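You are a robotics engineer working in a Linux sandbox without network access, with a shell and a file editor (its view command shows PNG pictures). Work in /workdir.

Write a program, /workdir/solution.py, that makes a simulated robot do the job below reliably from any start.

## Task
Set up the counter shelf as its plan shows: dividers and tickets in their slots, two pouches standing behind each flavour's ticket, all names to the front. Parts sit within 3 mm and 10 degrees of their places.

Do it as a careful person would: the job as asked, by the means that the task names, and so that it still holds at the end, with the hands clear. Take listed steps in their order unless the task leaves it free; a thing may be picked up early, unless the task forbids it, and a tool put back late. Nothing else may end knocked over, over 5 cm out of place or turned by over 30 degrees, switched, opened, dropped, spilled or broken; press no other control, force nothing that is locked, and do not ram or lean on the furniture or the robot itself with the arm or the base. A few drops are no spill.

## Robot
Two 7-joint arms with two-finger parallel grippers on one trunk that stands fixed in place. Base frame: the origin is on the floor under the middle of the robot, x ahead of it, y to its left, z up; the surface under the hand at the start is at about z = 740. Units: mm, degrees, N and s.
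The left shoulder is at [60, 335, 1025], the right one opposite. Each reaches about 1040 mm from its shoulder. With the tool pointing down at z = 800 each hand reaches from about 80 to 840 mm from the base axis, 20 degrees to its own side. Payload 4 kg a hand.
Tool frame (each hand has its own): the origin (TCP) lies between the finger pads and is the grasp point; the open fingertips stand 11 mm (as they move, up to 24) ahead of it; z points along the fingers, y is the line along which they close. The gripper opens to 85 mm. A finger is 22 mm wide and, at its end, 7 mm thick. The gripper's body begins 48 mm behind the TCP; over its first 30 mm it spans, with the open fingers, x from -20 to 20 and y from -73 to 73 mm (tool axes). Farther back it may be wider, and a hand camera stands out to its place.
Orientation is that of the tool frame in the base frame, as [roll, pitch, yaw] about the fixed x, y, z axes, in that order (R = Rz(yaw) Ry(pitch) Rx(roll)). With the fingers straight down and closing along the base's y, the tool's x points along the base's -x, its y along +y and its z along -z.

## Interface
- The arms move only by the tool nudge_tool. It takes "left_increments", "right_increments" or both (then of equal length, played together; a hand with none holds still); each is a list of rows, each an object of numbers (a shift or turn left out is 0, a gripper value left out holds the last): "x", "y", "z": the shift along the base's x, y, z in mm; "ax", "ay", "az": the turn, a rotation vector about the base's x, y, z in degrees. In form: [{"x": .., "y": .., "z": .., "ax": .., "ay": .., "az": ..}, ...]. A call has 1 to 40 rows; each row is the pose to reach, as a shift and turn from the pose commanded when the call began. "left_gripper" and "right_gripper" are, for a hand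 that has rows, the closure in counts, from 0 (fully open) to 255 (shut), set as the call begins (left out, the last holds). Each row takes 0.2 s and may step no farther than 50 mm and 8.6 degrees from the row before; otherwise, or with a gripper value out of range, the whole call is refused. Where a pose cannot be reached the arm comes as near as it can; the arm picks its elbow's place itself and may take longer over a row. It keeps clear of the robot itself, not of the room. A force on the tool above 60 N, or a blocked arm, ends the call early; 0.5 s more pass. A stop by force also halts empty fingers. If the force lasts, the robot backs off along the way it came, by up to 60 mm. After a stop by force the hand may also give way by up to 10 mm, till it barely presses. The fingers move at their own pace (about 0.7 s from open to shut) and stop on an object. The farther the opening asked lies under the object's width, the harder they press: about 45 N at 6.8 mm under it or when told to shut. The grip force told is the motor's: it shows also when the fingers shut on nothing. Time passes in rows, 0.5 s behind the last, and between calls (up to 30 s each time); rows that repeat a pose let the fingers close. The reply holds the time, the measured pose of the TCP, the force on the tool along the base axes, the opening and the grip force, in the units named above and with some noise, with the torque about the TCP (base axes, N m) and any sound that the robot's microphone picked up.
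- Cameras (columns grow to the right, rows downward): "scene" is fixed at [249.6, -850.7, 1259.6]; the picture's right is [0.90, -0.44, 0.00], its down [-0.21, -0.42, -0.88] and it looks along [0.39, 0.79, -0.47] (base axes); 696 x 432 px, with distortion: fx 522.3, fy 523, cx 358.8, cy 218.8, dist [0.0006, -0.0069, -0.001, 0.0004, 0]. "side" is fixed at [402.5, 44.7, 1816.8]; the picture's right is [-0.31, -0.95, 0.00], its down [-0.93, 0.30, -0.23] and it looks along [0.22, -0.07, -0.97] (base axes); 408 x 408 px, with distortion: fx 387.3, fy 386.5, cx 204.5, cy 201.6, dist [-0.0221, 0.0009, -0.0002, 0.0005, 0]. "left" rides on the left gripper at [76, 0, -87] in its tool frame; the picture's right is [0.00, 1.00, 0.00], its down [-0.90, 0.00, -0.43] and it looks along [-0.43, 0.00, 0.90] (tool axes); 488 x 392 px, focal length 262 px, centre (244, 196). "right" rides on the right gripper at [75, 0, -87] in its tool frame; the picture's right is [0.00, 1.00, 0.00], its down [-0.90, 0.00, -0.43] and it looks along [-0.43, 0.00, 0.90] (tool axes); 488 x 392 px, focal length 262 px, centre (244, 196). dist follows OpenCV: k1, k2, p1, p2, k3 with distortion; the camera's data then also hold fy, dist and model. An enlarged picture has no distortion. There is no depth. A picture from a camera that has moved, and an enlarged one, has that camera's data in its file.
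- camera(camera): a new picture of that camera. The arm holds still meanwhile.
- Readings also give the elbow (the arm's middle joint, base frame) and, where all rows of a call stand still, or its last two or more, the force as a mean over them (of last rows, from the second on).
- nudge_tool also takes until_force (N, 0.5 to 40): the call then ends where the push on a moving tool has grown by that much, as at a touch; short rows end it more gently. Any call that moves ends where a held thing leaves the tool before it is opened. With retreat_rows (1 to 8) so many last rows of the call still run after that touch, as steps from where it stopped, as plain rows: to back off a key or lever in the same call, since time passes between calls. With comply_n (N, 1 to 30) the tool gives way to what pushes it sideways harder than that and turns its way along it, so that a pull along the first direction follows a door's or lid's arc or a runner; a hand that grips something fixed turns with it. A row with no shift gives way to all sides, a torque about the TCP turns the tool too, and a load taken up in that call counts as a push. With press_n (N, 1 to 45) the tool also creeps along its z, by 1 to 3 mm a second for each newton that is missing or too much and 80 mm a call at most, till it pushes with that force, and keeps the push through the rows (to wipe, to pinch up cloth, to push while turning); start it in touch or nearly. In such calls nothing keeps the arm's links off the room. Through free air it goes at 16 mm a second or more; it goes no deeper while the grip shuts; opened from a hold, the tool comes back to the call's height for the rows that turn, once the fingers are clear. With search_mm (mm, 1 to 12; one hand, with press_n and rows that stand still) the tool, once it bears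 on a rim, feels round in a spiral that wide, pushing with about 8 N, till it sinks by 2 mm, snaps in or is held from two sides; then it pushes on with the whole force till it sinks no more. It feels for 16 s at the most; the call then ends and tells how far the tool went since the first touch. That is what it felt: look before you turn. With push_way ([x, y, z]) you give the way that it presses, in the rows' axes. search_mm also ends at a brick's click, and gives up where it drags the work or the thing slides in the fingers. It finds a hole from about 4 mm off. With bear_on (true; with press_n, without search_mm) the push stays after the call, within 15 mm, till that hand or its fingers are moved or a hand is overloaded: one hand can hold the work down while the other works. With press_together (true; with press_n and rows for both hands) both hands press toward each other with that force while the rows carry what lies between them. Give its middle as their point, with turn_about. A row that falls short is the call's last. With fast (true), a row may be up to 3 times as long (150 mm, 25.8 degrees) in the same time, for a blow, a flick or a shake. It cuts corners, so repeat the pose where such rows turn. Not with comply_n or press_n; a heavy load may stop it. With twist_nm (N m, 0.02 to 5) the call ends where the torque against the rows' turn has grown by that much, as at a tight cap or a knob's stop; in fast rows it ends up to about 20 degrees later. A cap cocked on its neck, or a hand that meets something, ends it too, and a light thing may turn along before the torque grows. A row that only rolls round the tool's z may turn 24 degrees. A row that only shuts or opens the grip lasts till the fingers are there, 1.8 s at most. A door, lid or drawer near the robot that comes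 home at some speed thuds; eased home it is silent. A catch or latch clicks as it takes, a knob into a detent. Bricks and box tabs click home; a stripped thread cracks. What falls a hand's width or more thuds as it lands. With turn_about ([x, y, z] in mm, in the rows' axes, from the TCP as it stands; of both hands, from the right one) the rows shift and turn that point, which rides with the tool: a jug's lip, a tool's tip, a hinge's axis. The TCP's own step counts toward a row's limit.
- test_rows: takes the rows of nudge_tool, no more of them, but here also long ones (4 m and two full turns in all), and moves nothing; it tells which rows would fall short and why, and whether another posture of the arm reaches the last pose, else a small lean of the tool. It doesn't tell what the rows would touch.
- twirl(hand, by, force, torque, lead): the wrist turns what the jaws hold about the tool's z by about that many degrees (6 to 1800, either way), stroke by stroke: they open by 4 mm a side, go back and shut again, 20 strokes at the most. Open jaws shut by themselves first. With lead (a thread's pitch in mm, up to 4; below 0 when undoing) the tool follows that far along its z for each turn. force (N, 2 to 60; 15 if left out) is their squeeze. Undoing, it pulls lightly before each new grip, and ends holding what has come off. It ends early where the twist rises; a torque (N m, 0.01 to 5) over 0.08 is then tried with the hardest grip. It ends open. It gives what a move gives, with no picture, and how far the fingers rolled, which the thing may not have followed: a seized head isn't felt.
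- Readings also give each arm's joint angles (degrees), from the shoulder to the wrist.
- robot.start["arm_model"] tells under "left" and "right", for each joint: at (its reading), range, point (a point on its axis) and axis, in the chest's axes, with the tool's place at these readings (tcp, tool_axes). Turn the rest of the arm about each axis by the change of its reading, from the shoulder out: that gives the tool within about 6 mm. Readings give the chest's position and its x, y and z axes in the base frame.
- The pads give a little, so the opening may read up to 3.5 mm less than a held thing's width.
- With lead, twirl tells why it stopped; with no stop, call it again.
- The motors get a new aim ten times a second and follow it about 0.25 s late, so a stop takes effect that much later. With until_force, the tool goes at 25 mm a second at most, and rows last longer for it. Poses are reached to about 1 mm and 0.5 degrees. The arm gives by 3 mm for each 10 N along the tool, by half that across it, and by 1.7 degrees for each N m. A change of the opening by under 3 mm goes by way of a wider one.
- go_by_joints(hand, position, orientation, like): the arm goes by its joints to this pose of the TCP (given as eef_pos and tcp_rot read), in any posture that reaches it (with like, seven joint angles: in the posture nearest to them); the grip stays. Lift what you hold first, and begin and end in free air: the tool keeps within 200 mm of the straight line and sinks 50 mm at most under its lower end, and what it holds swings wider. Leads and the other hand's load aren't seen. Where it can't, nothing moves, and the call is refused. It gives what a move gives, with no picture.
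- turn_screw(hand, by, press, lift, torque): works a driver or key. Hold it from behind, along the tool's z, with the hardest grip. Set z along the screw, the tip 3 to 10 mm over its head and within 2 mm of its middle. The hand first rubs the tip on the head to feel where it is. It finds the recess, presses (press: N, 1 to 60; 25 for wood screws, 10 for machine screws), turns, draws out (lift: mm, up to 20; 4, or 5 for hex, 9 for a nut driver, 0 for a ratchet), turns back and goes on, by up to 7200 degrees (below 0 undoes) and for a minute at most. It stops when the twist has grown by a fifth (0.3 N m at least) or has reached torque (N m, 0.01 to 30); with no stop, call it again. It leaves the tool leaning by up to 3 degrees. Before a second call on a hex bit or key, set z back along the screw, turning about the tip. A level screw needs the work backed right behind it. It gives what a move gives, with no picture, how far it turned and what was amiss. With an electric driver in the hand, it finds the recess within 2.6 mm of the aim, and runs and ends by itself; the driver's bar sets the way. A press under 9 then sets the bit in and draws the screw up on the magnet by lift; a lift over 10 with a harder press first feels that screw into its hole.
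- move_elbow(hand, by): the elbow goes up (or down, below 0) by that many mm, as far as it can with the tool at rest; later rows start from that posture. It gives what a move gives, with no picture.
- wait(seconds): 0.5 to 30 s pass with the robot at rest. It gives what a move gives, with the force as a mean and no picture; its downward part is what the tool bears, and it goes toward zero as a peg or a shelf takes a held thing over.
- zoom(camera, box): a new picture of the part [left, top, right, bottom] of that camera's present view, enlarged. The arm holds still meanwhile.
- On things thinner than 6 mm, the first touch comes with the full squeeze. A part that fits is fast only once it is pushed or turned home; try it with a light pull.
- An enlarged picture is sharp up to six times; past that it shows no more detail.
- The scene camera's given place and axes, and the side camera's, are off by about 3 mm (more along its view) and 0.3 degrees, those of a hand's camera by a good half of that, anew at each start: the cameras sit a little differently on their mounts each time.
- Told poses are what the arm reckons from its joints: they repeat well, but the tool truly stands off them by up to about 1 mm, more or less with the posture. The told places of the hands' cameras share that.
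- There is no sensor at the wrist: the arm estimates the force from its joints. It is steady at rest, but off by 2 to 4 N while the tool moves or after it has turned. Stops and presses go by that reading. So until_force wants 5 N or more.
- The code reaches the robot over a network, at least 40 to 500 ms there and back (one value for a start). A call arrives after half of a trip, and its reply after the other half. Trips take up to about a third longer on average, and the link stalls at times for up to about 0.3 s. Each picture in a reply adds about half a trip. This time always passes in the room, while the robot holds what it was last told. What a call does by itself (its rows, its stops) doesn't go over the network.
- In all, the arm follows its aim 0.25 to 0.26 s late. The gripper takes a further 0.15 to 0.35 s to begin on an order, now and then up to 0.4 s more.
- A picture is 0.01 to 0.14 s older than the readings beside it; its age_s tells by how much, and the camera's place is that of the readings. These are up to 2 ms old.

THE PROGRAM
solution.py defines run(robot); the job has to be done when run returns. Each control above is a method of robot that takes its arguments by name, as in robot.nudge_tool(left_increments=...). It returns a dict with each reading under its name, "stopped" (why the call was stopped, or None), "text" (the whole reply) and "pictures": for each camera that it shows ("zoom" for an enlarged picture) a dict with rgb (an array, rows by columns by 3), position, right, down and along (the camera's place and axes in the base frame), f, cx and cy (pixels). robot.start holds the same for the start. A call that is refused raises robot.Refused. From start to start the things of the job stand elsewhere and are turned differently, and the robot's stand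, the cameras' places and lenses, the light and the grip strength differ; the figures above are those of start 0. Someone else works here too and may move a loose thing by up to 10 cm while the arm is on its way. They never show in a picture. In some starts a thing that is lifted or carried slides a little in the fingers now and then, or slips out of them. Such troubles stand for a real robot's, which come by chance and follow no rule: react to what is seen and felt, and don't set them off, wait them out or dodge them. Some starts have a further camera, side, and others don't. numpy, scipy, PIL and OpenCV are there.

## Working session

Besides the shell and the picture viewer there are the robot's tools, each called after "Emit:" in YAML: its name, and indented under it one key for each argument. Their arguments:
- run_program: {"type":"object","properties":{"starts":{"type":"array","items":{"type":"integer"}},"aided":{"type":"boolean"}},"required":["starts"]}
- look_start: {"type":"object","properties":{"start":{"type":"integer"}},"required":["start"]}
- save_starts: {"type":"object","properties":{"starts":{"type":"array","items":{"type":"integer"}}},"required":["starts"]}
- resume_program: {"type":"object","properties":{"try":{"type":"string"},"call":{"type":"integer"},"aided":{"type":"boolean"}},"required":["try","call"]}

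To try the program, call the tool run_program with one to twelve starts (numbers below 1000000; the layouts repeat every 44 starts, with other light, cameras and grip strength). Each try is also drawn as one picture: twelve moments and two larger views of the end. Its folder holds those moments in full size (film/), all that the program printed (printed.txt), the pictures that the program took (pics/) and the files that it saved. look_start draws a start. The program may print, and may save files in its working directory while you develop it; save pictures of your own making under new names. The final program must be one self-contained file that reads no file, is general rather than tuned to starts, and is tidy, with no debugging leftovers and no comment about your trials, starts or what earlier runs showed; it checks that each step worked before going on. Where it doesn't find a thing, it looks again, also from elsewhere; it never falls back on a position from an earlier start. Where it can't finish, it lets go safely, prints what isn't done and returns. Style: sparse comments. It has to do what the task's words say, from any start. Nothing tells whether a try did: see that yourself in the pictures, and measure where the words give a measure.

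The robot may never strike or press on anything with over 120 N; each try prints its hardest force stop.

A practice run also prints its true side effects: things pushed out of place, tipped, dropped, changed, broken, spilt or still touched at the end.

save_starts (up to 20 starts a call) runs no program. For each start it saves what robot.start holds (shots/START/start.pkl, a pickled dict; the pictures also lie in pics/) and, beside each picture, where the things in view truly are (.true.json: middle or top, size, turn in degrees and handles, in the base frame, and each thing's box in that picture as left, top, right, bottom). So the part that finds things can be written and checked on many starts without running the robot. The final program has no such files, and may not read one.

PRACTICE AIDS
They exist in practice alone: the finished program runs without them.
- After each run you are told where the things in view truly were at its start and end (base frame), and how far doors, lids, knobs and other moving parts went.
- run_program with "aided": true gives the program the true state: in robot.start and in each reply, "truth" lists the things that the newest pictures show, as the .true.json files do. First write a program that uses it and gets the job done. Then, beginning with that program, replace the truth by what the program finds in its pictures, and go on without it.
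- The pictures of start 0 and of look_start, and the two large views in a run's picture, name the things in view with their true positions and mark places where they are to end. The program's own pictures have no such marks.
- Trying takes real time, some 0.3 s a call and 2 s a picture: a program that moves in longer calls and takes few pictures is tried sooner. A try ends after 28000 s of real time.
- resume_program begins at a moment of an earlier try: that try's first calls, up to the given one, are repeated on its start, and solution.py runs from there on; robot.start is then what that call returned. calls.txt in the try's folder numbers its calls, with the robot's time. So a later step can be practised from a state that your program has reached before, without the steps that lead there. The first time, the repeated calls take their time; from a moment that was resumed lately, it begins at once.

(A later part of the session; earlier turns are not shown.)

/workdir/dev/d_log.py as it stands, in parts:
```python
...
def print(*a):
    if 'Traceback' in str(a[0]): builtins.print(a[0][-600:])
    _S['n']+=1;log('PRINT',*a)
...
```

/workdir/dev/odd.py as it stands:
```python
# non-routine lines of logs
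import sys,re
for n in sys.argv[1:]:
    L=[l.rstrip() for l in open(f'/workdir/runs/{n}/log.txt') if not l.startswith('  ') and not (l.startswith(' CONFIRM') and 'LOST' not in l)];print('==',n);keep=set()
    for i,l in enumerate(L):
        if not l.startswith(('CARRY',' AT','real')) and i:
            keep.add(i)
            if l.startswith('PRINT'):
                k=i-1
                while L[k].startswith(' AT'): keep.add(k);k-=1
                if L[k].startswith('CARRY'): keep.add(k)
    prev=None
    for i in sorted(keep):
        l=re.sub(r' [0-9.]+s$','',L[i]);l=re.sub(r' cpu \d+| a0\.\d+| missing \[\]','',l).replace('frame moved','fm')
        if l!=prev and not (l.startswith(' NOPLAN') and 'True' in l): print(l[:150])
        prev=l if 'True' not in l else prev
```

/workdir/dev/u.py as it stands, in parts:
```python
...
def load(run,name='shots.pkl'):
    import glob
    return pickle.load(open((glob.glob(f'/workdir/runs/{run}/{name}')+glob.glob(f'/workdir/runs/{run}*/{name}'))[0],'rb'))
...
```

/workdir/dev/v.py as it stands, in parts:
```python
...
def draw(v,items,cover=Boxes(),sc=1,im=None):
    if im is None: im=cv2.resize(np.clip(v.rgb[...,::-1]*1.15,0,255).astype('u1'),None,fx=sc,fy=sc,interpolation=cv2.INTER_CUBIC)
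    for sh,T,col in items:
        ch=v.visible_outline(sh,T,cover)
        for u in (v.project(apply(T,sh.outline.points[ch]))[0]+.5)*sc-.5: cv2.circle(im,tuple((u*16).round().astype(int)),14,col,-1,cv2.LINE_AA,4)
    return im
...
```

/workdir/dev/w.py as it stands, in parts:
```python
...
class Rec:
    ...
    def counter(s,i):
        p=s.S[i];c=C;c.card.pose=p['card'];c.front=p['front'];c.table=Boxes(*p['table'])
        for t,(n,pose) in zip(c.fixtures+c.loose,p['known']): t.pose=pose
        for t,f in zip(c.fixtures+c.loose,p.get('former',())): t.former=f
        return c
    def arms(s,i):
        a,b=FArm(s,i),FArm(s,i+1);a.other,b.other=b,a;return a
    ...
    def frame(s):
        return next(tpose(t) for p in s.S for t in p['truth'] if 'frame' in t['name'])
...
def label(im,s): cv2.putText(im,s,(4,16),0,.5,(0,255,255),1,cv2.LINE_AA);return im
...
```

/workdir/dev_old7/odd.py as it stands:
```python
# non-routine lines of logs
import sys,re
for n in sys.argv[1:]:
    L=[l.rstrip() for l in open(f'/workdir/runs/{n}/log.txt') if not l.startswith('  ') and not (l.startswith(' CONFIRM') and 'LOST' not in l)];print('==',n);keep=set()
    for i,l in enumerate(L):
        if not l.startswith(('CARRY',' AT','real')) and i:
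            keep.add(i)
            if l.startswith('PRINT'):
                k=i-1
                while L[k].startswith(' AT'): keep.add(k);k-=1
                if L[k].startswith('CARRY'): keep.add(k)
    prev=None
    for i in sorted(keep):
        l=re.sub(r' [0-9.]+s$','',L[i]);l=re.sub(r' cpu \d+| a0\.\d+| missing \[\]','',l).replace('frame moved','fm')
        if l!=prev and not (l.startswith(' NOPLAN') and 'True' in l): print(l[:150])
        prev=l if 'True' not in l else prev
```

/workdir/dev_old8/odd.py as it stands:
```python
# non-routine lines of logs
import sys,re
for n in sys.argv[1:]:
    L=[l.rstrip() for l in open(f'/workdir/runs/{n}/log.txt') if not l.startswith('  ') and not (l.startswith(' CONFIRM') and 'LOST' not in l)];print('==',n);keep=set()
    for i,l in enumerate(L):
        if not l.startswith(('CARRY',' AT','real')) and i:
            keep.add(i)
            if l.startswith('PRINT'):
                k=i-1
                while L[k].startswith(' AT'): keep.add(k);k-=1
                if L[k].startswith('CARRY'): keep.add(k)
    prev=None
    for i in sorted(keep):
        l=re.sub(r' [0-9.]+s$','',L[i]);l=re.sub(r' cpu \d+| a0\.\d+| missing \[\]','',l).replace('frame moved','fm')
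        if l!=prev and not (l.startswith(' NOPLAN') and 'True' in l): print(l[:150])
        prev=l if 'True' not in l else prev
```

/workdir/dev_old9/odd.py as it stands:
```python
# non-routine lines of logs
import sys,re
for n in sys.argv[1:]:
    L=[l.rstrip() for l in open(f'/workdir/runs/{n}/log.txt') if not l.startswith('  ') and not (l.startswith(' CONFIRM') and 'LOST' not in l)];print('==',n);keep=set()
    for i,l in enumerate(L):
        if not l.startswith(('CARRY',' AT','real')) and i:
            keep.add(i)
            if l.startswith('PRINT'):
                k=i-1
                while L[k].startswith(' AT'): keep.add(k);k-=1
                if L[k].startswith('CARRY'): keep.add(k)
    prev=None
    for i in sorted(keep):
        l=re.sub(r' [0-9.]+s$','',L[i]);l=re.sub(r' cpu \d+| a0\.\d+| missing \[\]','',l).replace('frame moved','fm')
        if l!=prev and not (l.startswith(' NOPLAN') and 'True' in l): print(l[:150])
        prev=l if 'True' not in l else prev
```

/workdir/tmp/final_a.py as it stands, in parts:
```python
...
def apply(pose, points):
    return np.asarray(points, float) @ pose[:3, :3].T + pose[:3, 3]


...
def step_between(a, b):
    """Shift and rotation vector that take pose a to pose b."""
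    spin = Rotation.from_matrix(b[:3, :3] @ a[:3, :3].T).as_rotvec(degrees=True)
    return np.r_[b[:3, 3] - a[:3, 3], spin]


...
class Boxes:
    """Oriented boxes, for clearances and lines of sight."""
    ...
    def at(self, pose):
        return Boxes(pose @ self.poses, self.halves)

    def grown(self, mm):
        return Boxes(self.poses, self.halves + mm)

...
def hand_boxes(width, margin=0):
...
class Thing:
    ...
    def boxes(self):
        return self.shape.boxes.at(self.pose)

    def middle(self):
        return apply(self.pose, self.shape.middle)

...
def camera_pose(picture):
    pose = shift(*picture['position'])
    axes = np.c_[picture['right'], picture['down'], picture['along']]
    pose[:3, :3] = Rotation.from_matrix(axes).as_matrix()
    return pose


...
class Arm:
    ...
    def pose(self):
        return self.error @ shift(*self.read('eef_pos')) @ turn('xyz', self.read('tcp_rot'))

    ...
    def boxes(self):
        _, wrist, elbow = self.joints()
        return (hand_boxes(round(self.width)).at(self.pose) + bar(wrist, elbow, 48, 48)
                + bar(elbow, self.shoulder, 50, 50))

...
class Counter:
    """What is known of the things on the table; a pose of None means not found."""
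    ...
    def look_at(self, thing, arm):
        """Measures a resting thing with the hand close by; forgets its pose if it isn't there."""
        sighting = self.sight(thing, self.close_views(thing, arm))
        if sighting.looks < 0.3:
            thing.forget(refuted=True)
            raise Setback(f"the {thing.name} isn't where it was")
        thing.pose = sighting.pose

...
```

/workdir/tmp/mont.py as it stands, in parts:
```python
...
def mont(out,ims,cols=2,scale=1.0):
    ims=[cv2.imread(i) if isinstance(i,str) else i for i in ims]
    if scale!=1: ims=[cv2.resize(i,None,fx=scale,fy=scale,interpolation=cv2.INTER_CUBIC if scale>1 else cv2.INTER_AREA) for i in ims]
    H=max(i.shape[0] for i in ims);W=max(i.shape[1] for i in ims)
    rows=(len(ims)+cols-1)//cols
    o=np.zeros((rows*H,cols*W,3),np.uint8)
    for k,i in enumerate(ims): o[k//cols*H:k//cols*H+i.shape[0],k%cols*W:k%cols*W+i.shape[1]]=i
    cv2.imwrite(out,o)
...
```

Emit:
run_program:
  starts: [33,35,36,54,55]
  aided: true

```text
start 33: the program ran to its end; ended at 1296 s after 725 calls; force stops 0; side effects: none; picture: runs/024_start33/film.png
truly, at the start (base frame, mm): counter shelf frame middle [648.0, 30.0, 777.0], turned -90.0 degrees; row divider middle [493.0, 64.0, 766.0], turned -91.0 degrees; row divider middle [492.0, 28.0, 766.0], turned -91.0 degrees; row divider middle [491.0, -8.0, 766.0], turned -91.0 degrees; aloo sev ticket middle [466.0, -87.0, 766.0], turned -91.0 degrees; small aloo sev pouch middle [529.0, 412.0, 755.0], turned -86.0 degrees; small aloo sev pouch middle [663.0, -314.0, 796.0], turned -152.0 degrees; ratlami sev ticket middle [470.0, 143.0, 766.0], turned -91.0 degrees; small ratlami sev pouch middle [527.0, -250.0, 755.0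], turned 90.0 degrees; small ratlami sev pouch middle [648.0, 304.0, 797.0], turned -100.0 degrees; gathiya ticket middle [513.0, -88.0, 766.0], turned -91.0 degrees; small gathiya pouch middle [529.0, 301.0, 754.0], turned 87.0 degrees; small gathiya pouch middle [644.0, -239.0, 796.0], turned 87.0 degrees; pudina mix ticket middle [518.0, 142.0, 766.0], turned -91.0 degrees; small pudina mix pouch middle [535.0, -347.0, 755.0], turned -82.0 degrees; small pudina mix pouch middle [647.0, 407.0, 796.0], turned 96.0 degrees
truly, at the end (base frame, mm): counter shelf frame middle [648.0, 30.0, 777.0], turned -90.0 degrees; row divider middle [657.0, 120.0, 772.0], turned -90.0 degrees; row divider middle [658.0, 30.0, 772.0], turned -90.0 degrees; row divider middle [657.0, -59.0, 772.0], turned -90.0 degrees; aloo sev ticket middle [592.0, 166.0, 772.0], turned -90.0 degrees; small aloo sev pouch middle [628.0, 165.0, 806.0], turned -89.0 degrees; small aloo sev pouch middle [676.0, 166.0, 806.0], turned -91.0 degrees; ratlami sev ticket middle [592.0, 76.0, 772.0], turned -90.0 degrees; small ratlami sev pouch middle [627.0, 75.0, 807.0], turned -91.0 degrees; small ratlami sev pouch middle [675.0, 74.0, 807.0], turned -91.0 degrees; gathiya ticket middle [592.0, -15.0, 772.0], turned -89.0 degrees; small gathiya pouch middle [627.0, -14.0, 806.0], turned -90.0 degrees; small gathiya pouch middle [676.0, -15.0, 806.0], turned -92.0 degrees; pudina mix ticket middle [593.0, -105.0, 772.0], turned -90.0 degrees; small pudina mix pouch middle [628.0, -105.0, 806.0], turned -92.0 degrees; small pudina mix pouch middle [676.0, -104.0, 806.0], turned -89.0 degrees
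VERDICT worst 1.6 OK

start 35: the program ran to its end; ended at 1352 s after 737 calls; force stops 0; side effects: none; picture: runs/024_start35/film.png
truly, at the start (base frame, mm): counter shelf frame middle [648.0, -70.0, 777.0], turned -90.0 degrees; row divider middle [496.0, -34.0, 766.0], turned -90.0 degrees; row divider middle [496.0, -70.0, 766.0], turned -90.0 degrees; row divider middle [496.0, -106.0, 766.0], turned -90.0 degrees; aloo sev ticket middle [472.0, -185.0, 766.0], turned -90.0 degrees; small aloo sev pouch middle [529.0, 312.0, 755.0], turned -86.0 degrees; small aloo sev pouch middle [647.0, -442.0, 796.0], turned 35.0 degrees; ratlami sev ticket middle [472.0, 45.0, 766.0], turned -90.0 degrees; small ratlami sev pouch middle [540.0, -351.0, 755.0], turned 82.0 degrees; small ratlami sev pouch middle [648.0, 204.0, 797.0], turned -100.0 degrees; gathiya ticket middle [520.0, -185.0, 766.0], turned -90.0 degrees; small gathiya pouch middle [529.0, 201.0, 754.0], turned 87.0 degrees; small gathiya pouch middle [658.0, -355.0, 796.0], turned 79.0 degrees; pudina mix ticket middle [520.0, 45.0, 766.0], turned -90.0 degrees; small pudina mix pouch middle [536.0, -448.0, 755.0], turned -90.0 degrees; small pudina mix pouch middle [647.0, 307.0, 796.0], turned 96.0 degrees
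truly, at the end (base frame, mm): counter shelf frame middle [648.0, -70.0, 777.0], turned -90.0 degrees; row divider middle [657.0, -70.0, 772.0], turned -90.0 degrees; row divider middle [657.0, -160.0, 772.0], turned -90.0 degrees; row divider middle [657.0, 20.0, 772.0], turned -90.0 degrees; aloo sev ticket middle [592.0, 65.0, 772.0], turned -90.0 degrees; small aloo sev pouch middle [628.0, 66.0, 806.0], turned -93.0 degrees; small aloo sev pouch middle [675.0, 66.0, 806.0], turned -91.0 degrees; ratlami sev ticket middle [592.0, -24.0, 772.0], turned -90.0 degrees; small ratlami sev pouch middle [627.0, -26.0, 807.0], turned -91.0 degrees; small ratlami sev pouch middle [675.0, -26.0, 807.0], turned -92.0 degrees; gathiya ticket middle [592.0, -115.0, 772.0], turned -90.0 degrees; small gathiya pouch middle [628.0, -114.0, 806.0], turned -90.0 degrees; small gathiya pouch middle [676.0, -116.0, 806.0], turned -92.0 degrees; pudina mix ticket middle [592.0, -205.0, 772.0], turned -90.0 degrees; small pudina mix pouch middle [627.0, -205.0, 806.0], turned -89.0 degrees; small pudina mix pouch middle [676.0, -205.0, 806.0], turned -91.0 degrees
VERDICT worst 1.6 OK

start 36: the program ran to its end; ended at 2361 s after 1253 calls; force stops 0; side effects: none; picture: runs/024_start36/film.png
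truly, at the start (base frame, mm): counter shelf frame middle [748.0, -20.0, 777.0], turned -90.0 degrees; row divider middle [596.0, 16.0, 766.0], turned -90.0 degrees; row divider middle [596.0, -20.0, 766.0], turned -90.0 degrees; row divider middle [596.0, -56.0, 766.0], turned -90.0 degrees; aloo sev ticket middle [572.0, -135.0, 766.0], turned -90.0 degrees; small aloo sev pouch middle [629.0, 362.0, 755.0], turned -86.0 degrees; small aloo sev pouch middle [759.0, -396.0, 796.0], turned -85.0 degrees; ratlami sev ticket middle [572.0, 95.0, 766.0], turned -90.0 degrees; small ratlami sev pouch middle [646.0, -290.0, 755.0], turned 82.0 degrees; small ratlami sev pouch middle [748.0, 254.0, 797.0], turned -100.0 degrees; gathiya ticket middle [620.0, -135.0, 766.0], turned -90.0 degrees; small gathiya pouch middle [629.0, 251.0, 754.0], turned 87.0 degrees; small gathiya pouch middle [764.0, -294.0, 796.0], turned 79.0 degrees; pudina mix ticket middle [620.0, 95.0, 766.0], turned -90.0 degrees; small pudina mix pouch middle [642.0, -387.0, 755.0], turned -90.0 degrees; small pudina mix pouch middle [760.0, 358.0, 796.0], turned -177.0 degrees
truly, at the end (base frame, mm): counter shelf frame middle [748.0, -20.0, 777.0], turned -90.0 degrees; row divider middle [758.0, -20.0, 772.0], turned -90.0 degrees; row divider middle [757.0, 70.0, 772.0], turned -90.0 degrees; row divider middle [757.0, -109.0, 772.0], turned 90.0 degrees; aloo sev ticket middle [692.0, 115.0, 772.0], turned -90.0 degrees; small aloo sev pouch middle [727.0, 114.0, 806.0], turned -91.0 degrees; small aloo sev pouch middle [776.0, 115.0, 806.0], turned -91.0 degrees; ratlami sev ticket middle [694.0, 25.0, 772.0], turned -90.0 degrees; small ratlami sev pouch middle [729.0, 25.0, 807.0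], turned -88.0 degrees; small ratlami sev pouch middle [775.0, 24.0, 807.0], turned -93.0 degrees; gathiya ticket middle [693.0, -65.0, 772.0], turned -90.0 degrees; small gathiya pouch middle [728.0, -65.0, 806.0], turned -91.0 degrees; small gathiya pouch middle [776.0, -64.0, 806.0], turned -90.0 degrees; pudina mix ticket middle [692.0, -155.0, 772.0], turned -90.0 degrees; small pudina mix pouch middle [727.0, -154.0, 806.0], turned -90.0 degrees; small pudina mix pouch middle [775.0, -154.0, 806.0], turned -91.0 degrees
VERDICT worst 2.0 OK

start 54: the program ran to its end; ended at 1540 s after 842 calls; force stops 0; side effects: none; picture: runs/024_start54/film.png
truly, at the start (base frame, mm): counter shelf frame middle [748.0, -20.0, 777.0], turned -90.0 degrees; row divider middle [596.0, 16.0, 766.0], turned -90.0 degrees; row divider middle [596.0, -20.0, 766.0], turned -90.0 degrees; row divider middle [596.0, -56.0, 766.0], turned -90.0 degrees; aloo sev ticket middle [572.0, -135.0, 766.0], turned -90.0 degrees; small aloo sev pouch middle [629.0, 362.0, 755.0], turned -86.0 degrees; small aloo sev pouch middle [739.0, -413.0, 796.0], turned -83.0 degrees; ratlami sev ticket middle [572.0, 95.0, 766.0], turned -90.0 degrees; small ratlami sev pouch middle [624.0, -310.0, 755.0], turned 84.0 degrees; small ratlami sev pouch middle [748.0, 254.0, 797.0], turned -100.0 degrees; gathiya ticket middle [620.0, -135.0, 766.0], turned -90.0 degrees; small gathiya pouch middle [629.0, 251.0, 754.0], turned 87.0 degrees; small gathiya pouch middle [742.0, -311.0, 796.0], turned 81.0 degrees; pudina mix ticket middle [620.0, 95.0, 766.0], turned -90.0 degrees; small pudina mix pouch middle [622.0, -407.0, 755.0], turned -88.0 degrees; small pudina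 mix pouch middle [765.0, 349.0, 796.0], turned 117.0 degrees
truly, at the end (base frame, mm): counter shelf frame middle [748.0, -20.0, 777.0], turned -90.0 degrees; row divider middle [757.0, -110.0, 772.0], turned -90.0 degrees; row divider middle [757.0, 70.0, 772.0], turned -90.0 degrees; row divider middle [757.0, -20.0, 772.0], turned -90.0 degrees; aloo sev ticket middle [692.0, 114.0, 772.0], turned -90.0 degrees; small aloo sev pouch middle [728.0, 115.0, 806.0], turned -91.0 degrees; small aloo sev pouch middle [776.0, 116.0, 806.0], turned -90.0 degrees; ratlami sev ticket middle [692.0, 25.0, 772.0], turned -90.0 degrees; small ratlami sev pouch middle [728.0, 24.0, 807.0], turned -89.0 degrees; small ratlami sev pouch middle [775.0, 24.0, 807.0], turned -89.0 degrees; gathiya ticket middle [692.0, -65.0, 772.0], turned -90.0 degrees; small gathiya pouch middle [728.0, -65.0, 806.0], turned -92.0 degrees; small gathiya pouch middle [776.0, -65.0, 806.0], turned -90.0 degrees; pudina mix ticket middle [692.0, -155.0, 772.0], turned -90.0 degrees; small pudina mix pouch middle [727.0, -155.0, 806.0], turned -93.0 degrees; small pudina mix pouch middle [775.0, -154.0, 806.0], turned -87.0 degrees
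VERDICT worst 1.6 OK

start 55: the program ran to its end; ended at 1502 s after 832 calls; force stops 0; side effects: none; picture: runs/024_start55/film.png
truly, at the start (base frame, mm): counter shelf frame middle [742.0, 75.0, 777.0], turned -91.0 degrees; row divider middle [591.0, 92.0, 766.0], turned -91.0 degrees; row divider middle [590.0, 56.0, 766.0], turned -91.0 degrees; row divider middle [590.0, 20.0, 766.0], turned -91.0 degrees; aloo sev ticket middle [564.0, -58.0, 766.0], turned -91.0 degrees; small aloo sev pouch middle [629.0, 462.0, 755.0], turned -86.0 degrees; small aloo sev pouch middle [744.0, -292.0, 796.0], turned -84.0 degrees; ratlami sev ticket middle [568.0, 172.0, 766.0], turned -91.0 degrees; small ratlami sev pouch middle [630.0, -189.0, 755.0], turned 83.0 degrees; small ratlami sev pouch middle [748.0, 354.0, 797.0], turned -100.0 degrees; gathiya ticket middle [612.0, -59.0, 766.0], turned -91.0 degrees; small gathiya pouch middle [629.0, 351.0, 754.0], turned 87.0 degrees; small gathiya pouch middle [748.0, -191.0, 796.0], turned 80.0 degrees; pudina mix ticket middle [616.0, 171.0, 766.0], turned -91.0 degrees; small pudina mix pouch middle [626.0, -286.0, 755.0], turned -89.0 degrees; small pudina mix pouch middle [735.0, 450.0, 796.0], turned 129.0 degrees
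truly, at the end (base frame, mm): counter shelf frame middle [742.0, 75.0, 777.0], turned -91.0 degrees; row divider middle [750.0, -15.0, 772.0], turned -91.0 degrees; row divider middle [752.0, 75.0, 772.0], turned -91.0 degrees; row divider middle [753.0, 165.0, 772.0], turned -91.0 degrees; aloo sev ticket middle [687.0, 211.0, 772.0], turned -91.0 degrees; small aloo sev pouch middle [724.0, 211.0, 806.0], turned -92.0 degrees; small aloo sev pouch middle [772.0, 210.0, 806.0], turned -91.0 degrees; ratlami sev ticket middle [687.0, 121.0, 772.0], turned -91.0 degrees; small ratlami sev pouch middle [723.0, 121.0, 807.0], turned -89.0 degrees; small ratlami sev pouch middle [770.0, 119.0, 807.0], turned -94.0 degrees; gathiya ticket middle [686.0, 31.0, 772.0], turned -91.0 degrees; small gathiya pouch middle [721.0, 31.0, 806.0], turned -91.0 degrees; small gathiya pouch middle [769.0, 30.0, 806.0], turned -91.0 degrees; pudina mix ticket middle [684.0, -59.0, 772.0], turned -91.0 degrees; small pudina mix pouch middle [720.0, -60.0, 806.0], turned -93.0 degrees; small pudina mix pouch middle [766.0, -59.0, 806.0], turned -87.0 degrees
VERDICT worst 2.2 OK
```

```bash
cd /workdir/dev && cp /workdir/tmp/final_a.py ../solution.py; python3 odd.py 024_start33 024_start35 024_start36 024_start54 024_start55 2>&1 | cut -c1-150; for r in 33 35 36; do echo == $r; grep -v "^  " ../runs/024_start$r/log.txt | grep -A2 "CARRY pudina.*to \[135" | grep "AT.*\[13" | cut -c1-120; grep -v "^  " ../runs/024_start$r/log.txt | tail -7 | grep CONFIRM | cut -c1-140; done
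```

```text
== 024_start33
SURVEY 312-326 t1295 fm 0.4
VERDICT worst 1.6 OK
== 024_start35
REFUSED go_by_joints it found no way there; nothing moved
SURVEY 316-330 t1351 fm 0.4
VERDICT worst 1.6 OK
== 024_start36
CARRY divider l w3 [17 0 -98] to [-90 9 32] $1.2
 AT 30 [36.1 -152.4 26] ERR [0.1 -0.4 0] y-90 t0/0 e0.86 c0.46 o0.0
PRINT left hand: row 7: the held thing left the tool
 FIND 36+24 divider [59.3 -176.2 9.5] up [0 -100 0] ERR [-0.7 -0.2 0.5] y1 t90/90 e0.87 c0.80 a3.15 o0.1
SURVEY 34-60 t203 fm 0.4
CARRY divider l w3 [-50 0 -87] to [-182 -351 18] $12.3
 AT 100 [38.6 -153.9 59.2] up [100 3 1] ERR [0.6 -0.9 0.2] y90 t90/90 e0.96 c0.62 o0.2
PRINT the divider doesnt go in
CARRY divider l w3 [-24 0 -97] to [-36 -154 26] $4.7
PRINT left hand: row 1: the held thing left the tool
 FIND 134+24 divider [-34.6 -150.2 26] ERR [0.4 -0.2 0] y90 t0/0 e0.87 c0.70 a2.91 o0.0
SURVEY 132-158 t560 fm 0.4
CARRY pudina pouch r w68 [0 34 -94] to [135 28 66] $1.0
 AT 306 [-92.8 -290.7 52.3] ERR [-0.8 -0.7 0.3] y32 t0/0 e0.53 c0.56 o0.1
PRINT the pudina pouch has slipped out
 FIND 312+24 pudina pouch [-122.3 -95.2 18.1] up [-29 -95 -13] ERR [0.7 -0.2 0.1] y0 t97/98 e0.74 c0.32 a3.55 o0.2
SURVEY 310-336 t1246 fm 0.2
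 NOPLAN pudina pouch False None
SURVEY 346-360 t1357 fm 0.7
 NOPLAN pudina pouch False None
SURVEY 366-380 t1431 fm 0.3
 NOPLAN pudina pouch False None
SURVEY 386-400 t1511 fm 0.6
 NOPLAN pudina pouch False None
SURVEY 406-420 t1584 fm 0.7
 NOPLAN pudina pouch False None
SURVEY 426-440 t1658 fm 0.3
 NOPLAN pudina pouch False None
SURVEY 446-460 t1734 fm 0.2
SURVEY 590-604 t2360 fm 0.4
VERDICT worst 2.0 OK
== 024_start54
CARRY aloo pouch l w68 [0 26 -97] to [-135 -20 66] $0.4
 AT 232 [155.2 -349.2 52.3] ERR [0.2 -0.2 0.3] y148 t0/0 e0.56 c0.17 o0.1
PRINT the aloo pouch has slipped out
 FIND 238+24 aloo pouch [307.2 -252.5 11.5] up [0 99 -14] ERR [-0.8 0.5 0.5] y16 t99/98 e0.83 c0.74 a1.39 o0.1
SURVEY 236-262 t1045 fm 0.5
REFUSED go_by_joints it found no way there; nothing moved
SURVEY 366-380 t1538 fm 0.5
VERDICT worst 1.6 OK
== 024_start55
CARRY divider r w3 [34 0 -94] to [90 9 32] $1.2
 AT 58 [-15.2 -151.5 26] ERR [-0.9 -0.2 0] y-91 t0/0 e0.96 c0.94 o0.0
PRINT right hand: row 1: the held thing left the tool
 FIND 64+24 divider [-15.3 -150.5 26] ERR [-0.9 -0.2 0] y-91 t0/0 e0.88 c0.93 a3.03 o0.0
SURVEY 62-88 t308 fm 0.8
SURVEY 366-380 t1501 fm 0.5
VERDICT worst 2.2 OK
== 33
 AT 124 [135 -56 32] ERR [0 -1 0] y-90 t0/0 e0.69 c-0.03 a0.16 o0.0
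 AT 204 [134.8 28.4 66.3] ERR [0.8 0.4 0.3] y-89 t0/0 e0.62 c0.19 a0.34 o0.0
 AT 308 [135 -19.5 66.3] ERR [0 0.5 0.3] y-92 t0/0 e0.66 c0.18 a0.36 o0.0
 CONFIRM 314+12 tray [325.4 -66.7 5] e0.92 c0.92 a0.25 o0.0
== 35
 AT 124 [135 -55.9 32] ERR [0 0.1 0] y-90 t0/0 e0.66 c0.05 a0.16 o0.0
 AT 208 [136.1 28.9 66.4] ERR [1.1 0.9 0.4] y-91 t0/0 e0.72 c0.12 a0.38 o0.0
 AT 312 [135.1 -20.6 66.3] ERR [0.1 0.4 0.3] y-89 t0/0 e0.68 c0.20 a0.35 o0.0
 CONFIRM 318+12 rack [-0.1 -153.5 8] e0.69 c0.64 a1.75 o0.0
 CONFIRM 318+12 pudina pouch [136.2 27.2 66.3] ERR [1.2 -0.8 0.3] y-91 t0/0 e0.68 c0.14 a0.65 o0.0
== 36
 AT 224 [135 -56 32] ERR [0 0 0] y-90 t0/0 e0.59 c-0.09 a0.16 o0.0
 AT 482 [134.6 26.7 66.3] ERR [0.6 -0.3 0.3] y-91 t0/0 e0.62 c0.23 a0.29 o0.0
 AT 586 [134.3 -20.1 66.3] ERR [0.3 0.9 0.3] y-90 t0/0 e0.62 c0.19 a0.30 o0.0
```

```bash
cd /workdir/dev && cat > t85.py <<'E'
# replay look_at on the pictures of an unaided run, with the state of an aided record of the same start
from w import *
def graft(R,run,k,base,tag,widths):
    P=sorted(glob.glob(f'/workdir/runs/{run}/pics/*.png'),key=lambda f:int(f.split('/')[-1].split('_')[0]))
    new=[];T={}
    for f,cam in zip(P[k:k+2],(tag[2],'left' if tag[2]=='right' else 'right')):
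        j=json.load(open(f[:-3]+'json'));r=R.S[2+(cam=='right')]
        T[cam]=camera_pose(j)@inv(camera_pose(r))@r['T'][cam]
        p=dict(R.S[base]);p.update(j);p.update(png=np.fromfile(f,'u1'),cam=cam,tag=tag,gain=next(q['gain'] for q in R.S[6:] if q['cam']==cam),pose=T[cam]@inv(r['T'][cam])@r['pose'],hold={});new.append(p)
    B=sum((hand_boxes(w).at(t) for w,t in zip(widths,T.values())),Boxes()).grown(1)
    rd={}
    for cam,t in T.items(): rd[cam+'_eef_pos']=t[:3,3];rd[cam+'_tcp_rot']=Rotation.from_matrix(t[:3,:3]).as_euler('xyz',degrees=True)
    for p in new: p.update(T=T,boxes=(B.poses,B.halves),reading=rd)
    R.S+=new;return len(R.S)-2
L=[];oj=Counter.judge
def judge(s,*a): r=oj(s,*a);L.append(r);return r
Counter.judge=judge
ims=[]
for n,base,name,y,w,K in (('33',126,'pudina mix ticket',-56,20,(128,)),('35',316,'pudina mix pouch',28,79,(-70,-60,-56,-46,-42,-32,-28,-18)),('36',590,'pudina mix pouch',-20,79,(-36,))):
    if len(sys.argv)>1 and n not in sys.argv: continue
    R=Rec('024_start'+n)
    for k in K:
        c=R.counter(base);F=inv(c.frame.pose);idx=min((i for i,t in enumerate(c.loose) if t.name==name),key=lambda i:abs(apply(F,c.loose[i].middle())[1]-y))
        i=graft(R,'023_start'+n,k,base,('at',idx,'right'),(w,85))
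        for rep in range(6 if n=='33' else 1):
            c=R.counter(i);t=c.loose[idx];arm=R.arms(i);L.clear();c.look_at(t,arm)
            print(n,k,apply(F,t.middle()),t.pose[2,:3],'anch',step_between(inv(arm.error)@arm.pose,arm.pose)[:3],'|',*['%s e%.2f c%.2f a%.2f o%.2f;'%(apply(F@s.pose,t.shape.middle).round(1),*s[1:]) for s in L[:2]+sorted(L[2:],key=lambda s:-s.merit*s.credible)[:1]])
        for v in (arm.v,arm.other.v): ims.append(label(draw(v,[(t.shape,t.pose,(0,255,0)),(c.frame.shape,c.frame.pose,(0,0,255))],c.boxes(t,c.frame),1,np.clip(255*(v.rgb[...,::-1]/200)**.75,0,255).astype('u1').copy()),'%s %d'%(n,k)))
mont('/workdir/tmp/a.png',ims[:8],4)
E
timeout 550 python3 t85.py 2>&1 | sed 's/  */ /g; s/\[ /[/g' | cut -c1-260
```

```text
33 128 [134.99 -55.95 32. ] [0. -0. 1.] anch [-0. 0. -0.] | [135. -56. 32.] e0.68 c-0.01 a0.16 o0.00; [135. -56. 32.] e0.68 c-0.01 a0.16 o0.00; [135. -56. 32.] e0.68 c-0.01 a0.16 o0.00;
33 128 [134.99 -55.95 32. ] [0. -0. 1.] anch [-0. 0. -0.] | [135. -56. 32.] e0.68 c-0.01 a0.16 o0.00; [135. -56. 32.] e0.68 c-0.01 a0.16 o0.00; [135. -56. 32.] e0.68 c-0.01 a0.16 o0.00;
33 128 [134.99 -55.95 32. ] [0. -0. 1.] anch [-0. 0. -0.] | [135. -56. 32.] e0.68 c-0.01 a0.16 o0.00; [135. -56. 32.] e0.68 c-0.01 a0.16 o0.00; [135. -56. 32.] e0.68 c-0.01 a0.16 o0.00;
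33 128 [134.99 -55.95 32. ] [0. -0. 1.] anch [-0. 0. -0.] | [135. -56. 32.] e0.68 c-0.01 a0.16 o0.00; [135. -56. 32.] e0.68 c-0.01 a0.16 o0.00; [135. -56. 32.] e0.68 c-0.01 a0.16 o0.00;
33 128 [134.99 -55.95 32. ] [0. -0. 1.] anch [-0. 0. -0.] | [135. -56. 32.] e0.68 c-0.01 a0.16 o0.00; [135. -56. 32.] e0.68 c-0.01 a0.16 o0.00; [135. -56. 32.] e0.68 c-0.01 a0.16 o0.00;
33 128 [134.99 -55.95 32. ] [0. -0. 1.] anch [-0. 0. -0.] | [135. -56. 32.] e0.68 c-0.01 a0.16 o0.00; [135. -56. 32.] e0.68 c-0.01 a0.16 o0.00; [135. -56. 32.] e0.68 c-0.01 a0.16 o0.00;
35 -70 [136.04 30.06 67.42] [0.02 0.07 1. ] anch [-0.81 -0.29 0.28] | [136. 30.1 67.4] e0.68 c-0.35 a0.30 o0.05; [134.5 27.6 66.3] e0.59 c-0.32 a0.28 o0.00; [271.8 -22.1 60.5] e0.08 c0.51 a0.51 o0.20;
35 -60 [134.09 27.32 66.25] [-0. 0. 1.] anch [-0.76 -0.39 0.23] | [134.1 27.3 66.3] e0.61 c-0.26 a0.25 o0.00; [133.7 27.2 66.3] e0.61 c-0.26 a0.25 o0.00; [133.8 27.2 66.3] e0.61 c-0.25 a0.25 o0.00;
35 -56 [133.07 28. 66.25] [-0. -0. 1.] anch [-0. 0. 0.] | [133.1 28. 66.3] e0.61 c-0.20 a0.23 o0.00; [132.7 28. 66.3] e0.62 c-0.19 a0.23 o0.00; [132.9 28. 66.3] e0.62 c-0.20 a0.23 o0.00;
35 -46 [133.96 27.92 66.25] [-0. 0. 1.] anch [0. -0. 0.] | [134. 27.9 66.3] e0.59 c-0.22 a0.23 o0.00; [133.4 28. 66.3] e0.59 c-0.22 a0.22 o0.00; [264. -17.8 57.3] e0.08 c0.55 a0.44 o0.20;
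35 -42 [133.62 28.22 66.25] [-0. -0. 1.] anch [0. 0. -0.] | [133.6 28.2 66.3] e0.61 c-0.25 a0.23 o0.00; [133.4 28.2 66.3] e0.60 c-0.24 a0.23 o0.00; [133.6 28.2 66.3] e0.60 c-0.26 a0.23 o0.00;
35 -32 [134.45 28.11 66.25] [-0. 0. 1.] anch [0. 0. -0.] | [134.5 28.1 66.3] e0.61 c-0.24 a0.22 o0.00; [134.2 28.1 66.3] e0.60 c-0.24 a0.22 o0.00; [134.4 28.1 66.3] e0.61 c-0.24 a0.22 o0.00;
35 -28 [134.22 28.56 66.25] [-0. -0. 1.] anch [0. 0. -0.] | [134.2 28.6 66.3] e0.60 c-0.22 a0.23 o0.00; [134. 28.5 66.3] e0.60 c-0.21 a0.23 o0.00; [269.5 -18.4 56.3] e0.08 c0.46 a0.42 o0.10;
35 -18 [134.11 27.77 66.25] [-0. 0. 1.] anch [-0. 0. -0.] | [134.1 27.8 66.3] e0.61 c-0.25 a0.22 o0.00; [133.7 27.8 66.3] e0.59 c-0.25 a0.22 o0.00; [134. 27.8 66.3] e0.61 c-0.25 a0.22 o0.00;
36 -36 [134.31 -20.78 66.25] [0. 0. 1.] anch [0. 0. 0.] | [134.3 -20.8 66.3] e0.55 c-0.33 a0.31 o0.00; [134.3 -20.8 66.3] e0.55 c-0.33 a0.31 o0.00; [122.2 20. 23.7] e0.39 c0.07 a0.25 o1.00;
```

View /workdir/tmp/a.png

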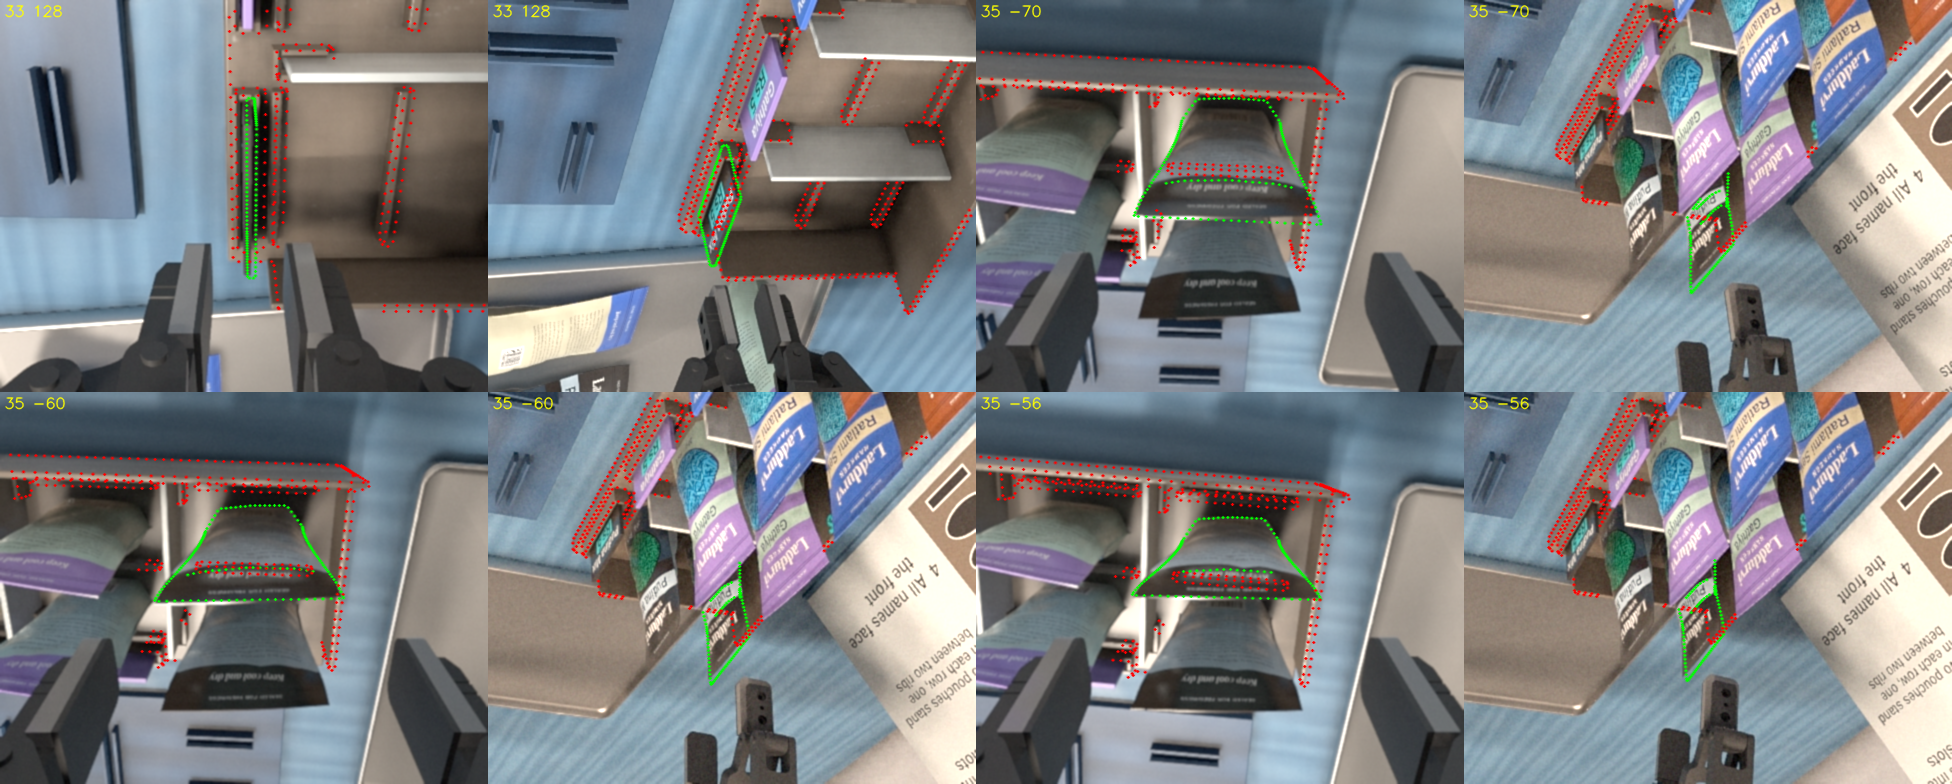

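```bash
cd /workdir/dev && sed -i "s/png=np.fromfile(f,'u1')/png=cv2.imencode('.png',cv2.imread(f)[...,::-1].copy())[1]/" t85.py && timeout 550 python3 t85.py 2>&1 | sed 's/  */ /g; s/\[ /[/g' | cut -c1-260
```

```text
33 128 [134.99 -55.94 32. ] [0. -0. 1.] anch [1.8 -0.26 0.45] | [135. -55.9 32. ] e0.66 c0.03 a0.16 o0.00; [135. -55.9 32. ] e0.66 c0.03 a0.16 o0.00; [135. -55.9 32. ] e0.66 c0.03 a0.16 o0.00;
33 128 [24.52 -161.78 26.5 ] [0.06 0.88 -0.48] anch [1.8 -0.26 0.45] | [135. -55.9 32. ] e0.66 c0.03 a0.16 o0.00; [135. -55.9 32. ] e0.66 c0.03 a0.16 o0.00; [24.5 -161.8 26.5] e0.90 c0.41 a0.15 o0.20;
33 128 [134.99 -55.94 32. ] [0. -0. 1.] anch [1.8 -0.26 0.45] | [135. -55.9 32. ] e0.66 c0.03 a0.16 o0.00; [135. -55.9 32. ] e0.66 c0.03 a0.16 o0.00; [18.8 -162.7 31.7] e0.89 c0.35 a0.15 o0.20;
33 128 [14.72 -166.99 35.69] [-0.39 -0.52 -0.76] anch [1.8 -0.26 0.45] | [135. -55.9 32. ] e0.66 c0.03 a0.16 o0.00; [135. -55.9 32. ] e0.66 c0.03 a0.16 o0.00; [14.7 -167. 35.7] e0.89 c0.42 a0.14 o0.20;
33 128 [134.99 -55.94 32. ] [0. -0. 1.] anch [1.8 -0.26 0.45] | [135. -55.9 32. ] e0.66 c0.03 a0.16 o0.00; [135. -55.9 32. ] e0.66 c0.03 a0.16 o0.00; [19.1 -162.6 31.4] e0.89 c0.35 a0.15 o0.20;
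33 128 [21.44 -162.84 29.56] [0.12 0.87 -0.48] anch [1.8 -0.26 0.45] | [135. -55.9 32. ] e0.66 c0.03 a0.16 o0.00; [135. -55.9 32. ] e0.66 c0.03 a0.16 o0.00; [21.4 -162.8 29.6] e0.96 c0.44 a0.15 o0.20;
35 -70 [134.46 29.86 67.33] [-0.02 0.07 1. ] anch [-0.91 -0.44 0.57] | [134.5 29.9 67.3] e0.71 c-0.14 a0.30 o0.05; [133.9 29.9 67.5] e0.71 c-0.14 a0.30 o0.05; [134.1 29.9 67.5] e0.70 c-0.14 a0.30 o0.05;
35 -60 [132.73 29.88 67.6 ] [-0.03 0.07 1. ] anch [-0.67 -0.54 0.45] | [132.7 29.9 67.6] e0.72 c-0.08 a0.28 o0.05; [132.6 29.8 67.6] e0.72 c-0.09 a0.27 o0.05; [132.6 29.8 67.6] e0.72 c-0.08 a0.27 o0.05;
35 -56 [132.55 29.74 67.65] [-0.04 0.07 1. ] anch [-0.82 -0.7 0.32] | [132.5 29.7 67.6] e0.73 c-0.12 a0.25 o0.05; [132.4 29.7 67.6] e0.73 c-0.12 a0.25 o0.05; [132.5 29.7 67.6] e0.73 c-0.12 a0.25 o0.05;
35 -46 [133.24 29.91 67.62] [-0.03 0.06 1. ] anch [-0.67 -0.56 0.32] | [133.2 29.9 67.6] e0.71 c-0.04 a0.25 o0.05; [133.1 29.9 67.6] e0.71 c-0.06 a0.25 o0.05; [133.2 29.9 67.6] e0.70 c-0.05 a0.25 o0.05;
35 -42 [133.16 29.97 67.65] [-0.04 0.07 1. ] anch [-0.78 -0.63 0.34] | [133.2 30. 67.6] e0.72 c-0.10 a0.26 o0.05; [133.1 29.9 67.6] e0.72 c-0.09 a0.26 o0.05; [133.1 30. 67.7] e0.72 c-0.10 a0.26 o0.05;
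35 -32 [133.47 30.23 67.68] [-0.04 0.07 1. ] anch [-0.59 -0.44 0.31] | [133.5 30.2 67.7] e0.71 c-0.11 a0.24 o0.05; [133.4 30.2 67.7] e0.71 c-0.11 a0.24 o0.05; [133.4 30.2 67.7] e0.71 c-0.10 a0.24 o0.05;
35 -28 [133.68 30.18 67.65] [-0.04 0.07 1. ] anch [-0.89 -0.51 0.36] | [133.7 30.2 67.7] e0.71 c-0.07 a0.25 o0.05; [133.6 30.1 67.6] e0.71 c-0.07 a0.25 o0.05; [133.6 30.2 67.7] e0.71 c-0.07 a0.25 o0.05;
35 -18 [133.24 29.84 67.65] [-0.04 0.07 1. ] anch [-0.63 -0.46 0.29] | [133.2 29.8 67.7] e0.71 c-0.07 a0.24 o0.05; [133.1 29.8 67.7] e0.71 c-0.06 a0.24 o0.05; [133.2 29.8 67.7] e0.71 c-0.07 a0.24 o0.05;
36 -36 [134.81 -20.37 66.25] [0. -0. 1.] anch [-0.98 -0.02 0.45] | [134.8 -20.4 66.3] e0.61 c0.18 a0.32 o0.00; [135. -20.3 66.3] e0.62 c0.18 a0.32 o0.00; [134.8 -20.4 66.3] e0.62 c0.18 a0.32 o0.00;
```

```bash
cd /workdir/dev && ls && cat mk.sh && wc -l p*.py && cmp /workdir/solution.py /workdir/tmp/final_a.py && echo same
```

```text
anch.py
anch2.py
base0.py
build.py
colours.txt
d_drop.py
d_log.py
d_move.py
d_only.py
d_room.py
d_survey.py
d_true.py
e1.py
e2.py
e3.py
e4.py
ed.py
ends.py
ev.sh
fake.py
fing.py
fing2.py
fing3.py
jumps.py
lg.sh
lib.py
mk.sh
mkdrop.py
odd.py
p1_geom.py
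p2_shapes.py
p3_vision.py
p4_arm.py
p5_counter.py
p6_job.py
pics.py
t1.py
t10.py
t11.py
t12.py
t13.py
t14.py
t15.py
t16.py
t17.py
t18.py
t19.py
t2.py
t20.py
t21.py
t22.py
t23.py
t24.py
t25.py
t26.py
t27.py
t28.py
t29.py
t3.py
t30.py
t31.py
t32.py
t33.py
t34.py
t35.py
t36.py
t37.py
t38.py
t39.py
t4.py
t40.py
t41.py
t42.py
t43.py
t44.py
t45.py
t46.py
t47.py
t48.py
t49.py
t5.py
t50.py
t51.py
t52.py
t53.py
t54.py
t55.py
t56.py
t57.py
t58.py
t59.py
t6.py
t60.py
t61.py
t62.py
t63.py
t64.py
t65.py
t66.py
t67.py
t7.py
t70.py
t71.py
t72.py
t73.py
t74.py
t75.py
t76.py
t77.py
t78.py
t79.py
t8.py
t80.py
t81.py
t82.py
t83.py
t84.py
t85.py
t9.py
tri.py
u.py
unused.py
v.py
w.py
#!/bin/sh
cd /workdir/dev && python3 build.py ../solution.py p1_geom.py p2_shapes.py p3_vision.py p4_arm.py p5_counter.py p6_job.py "$@" && wc -l ../solution.py
  149 p1_geom.py
  400 p2_shapes.py
  311 p3_vision.py
  242 p4_arm.py
  358 p5_counter.py
  507 p6_job.py
   11 pics.py
 1978 total
same
```

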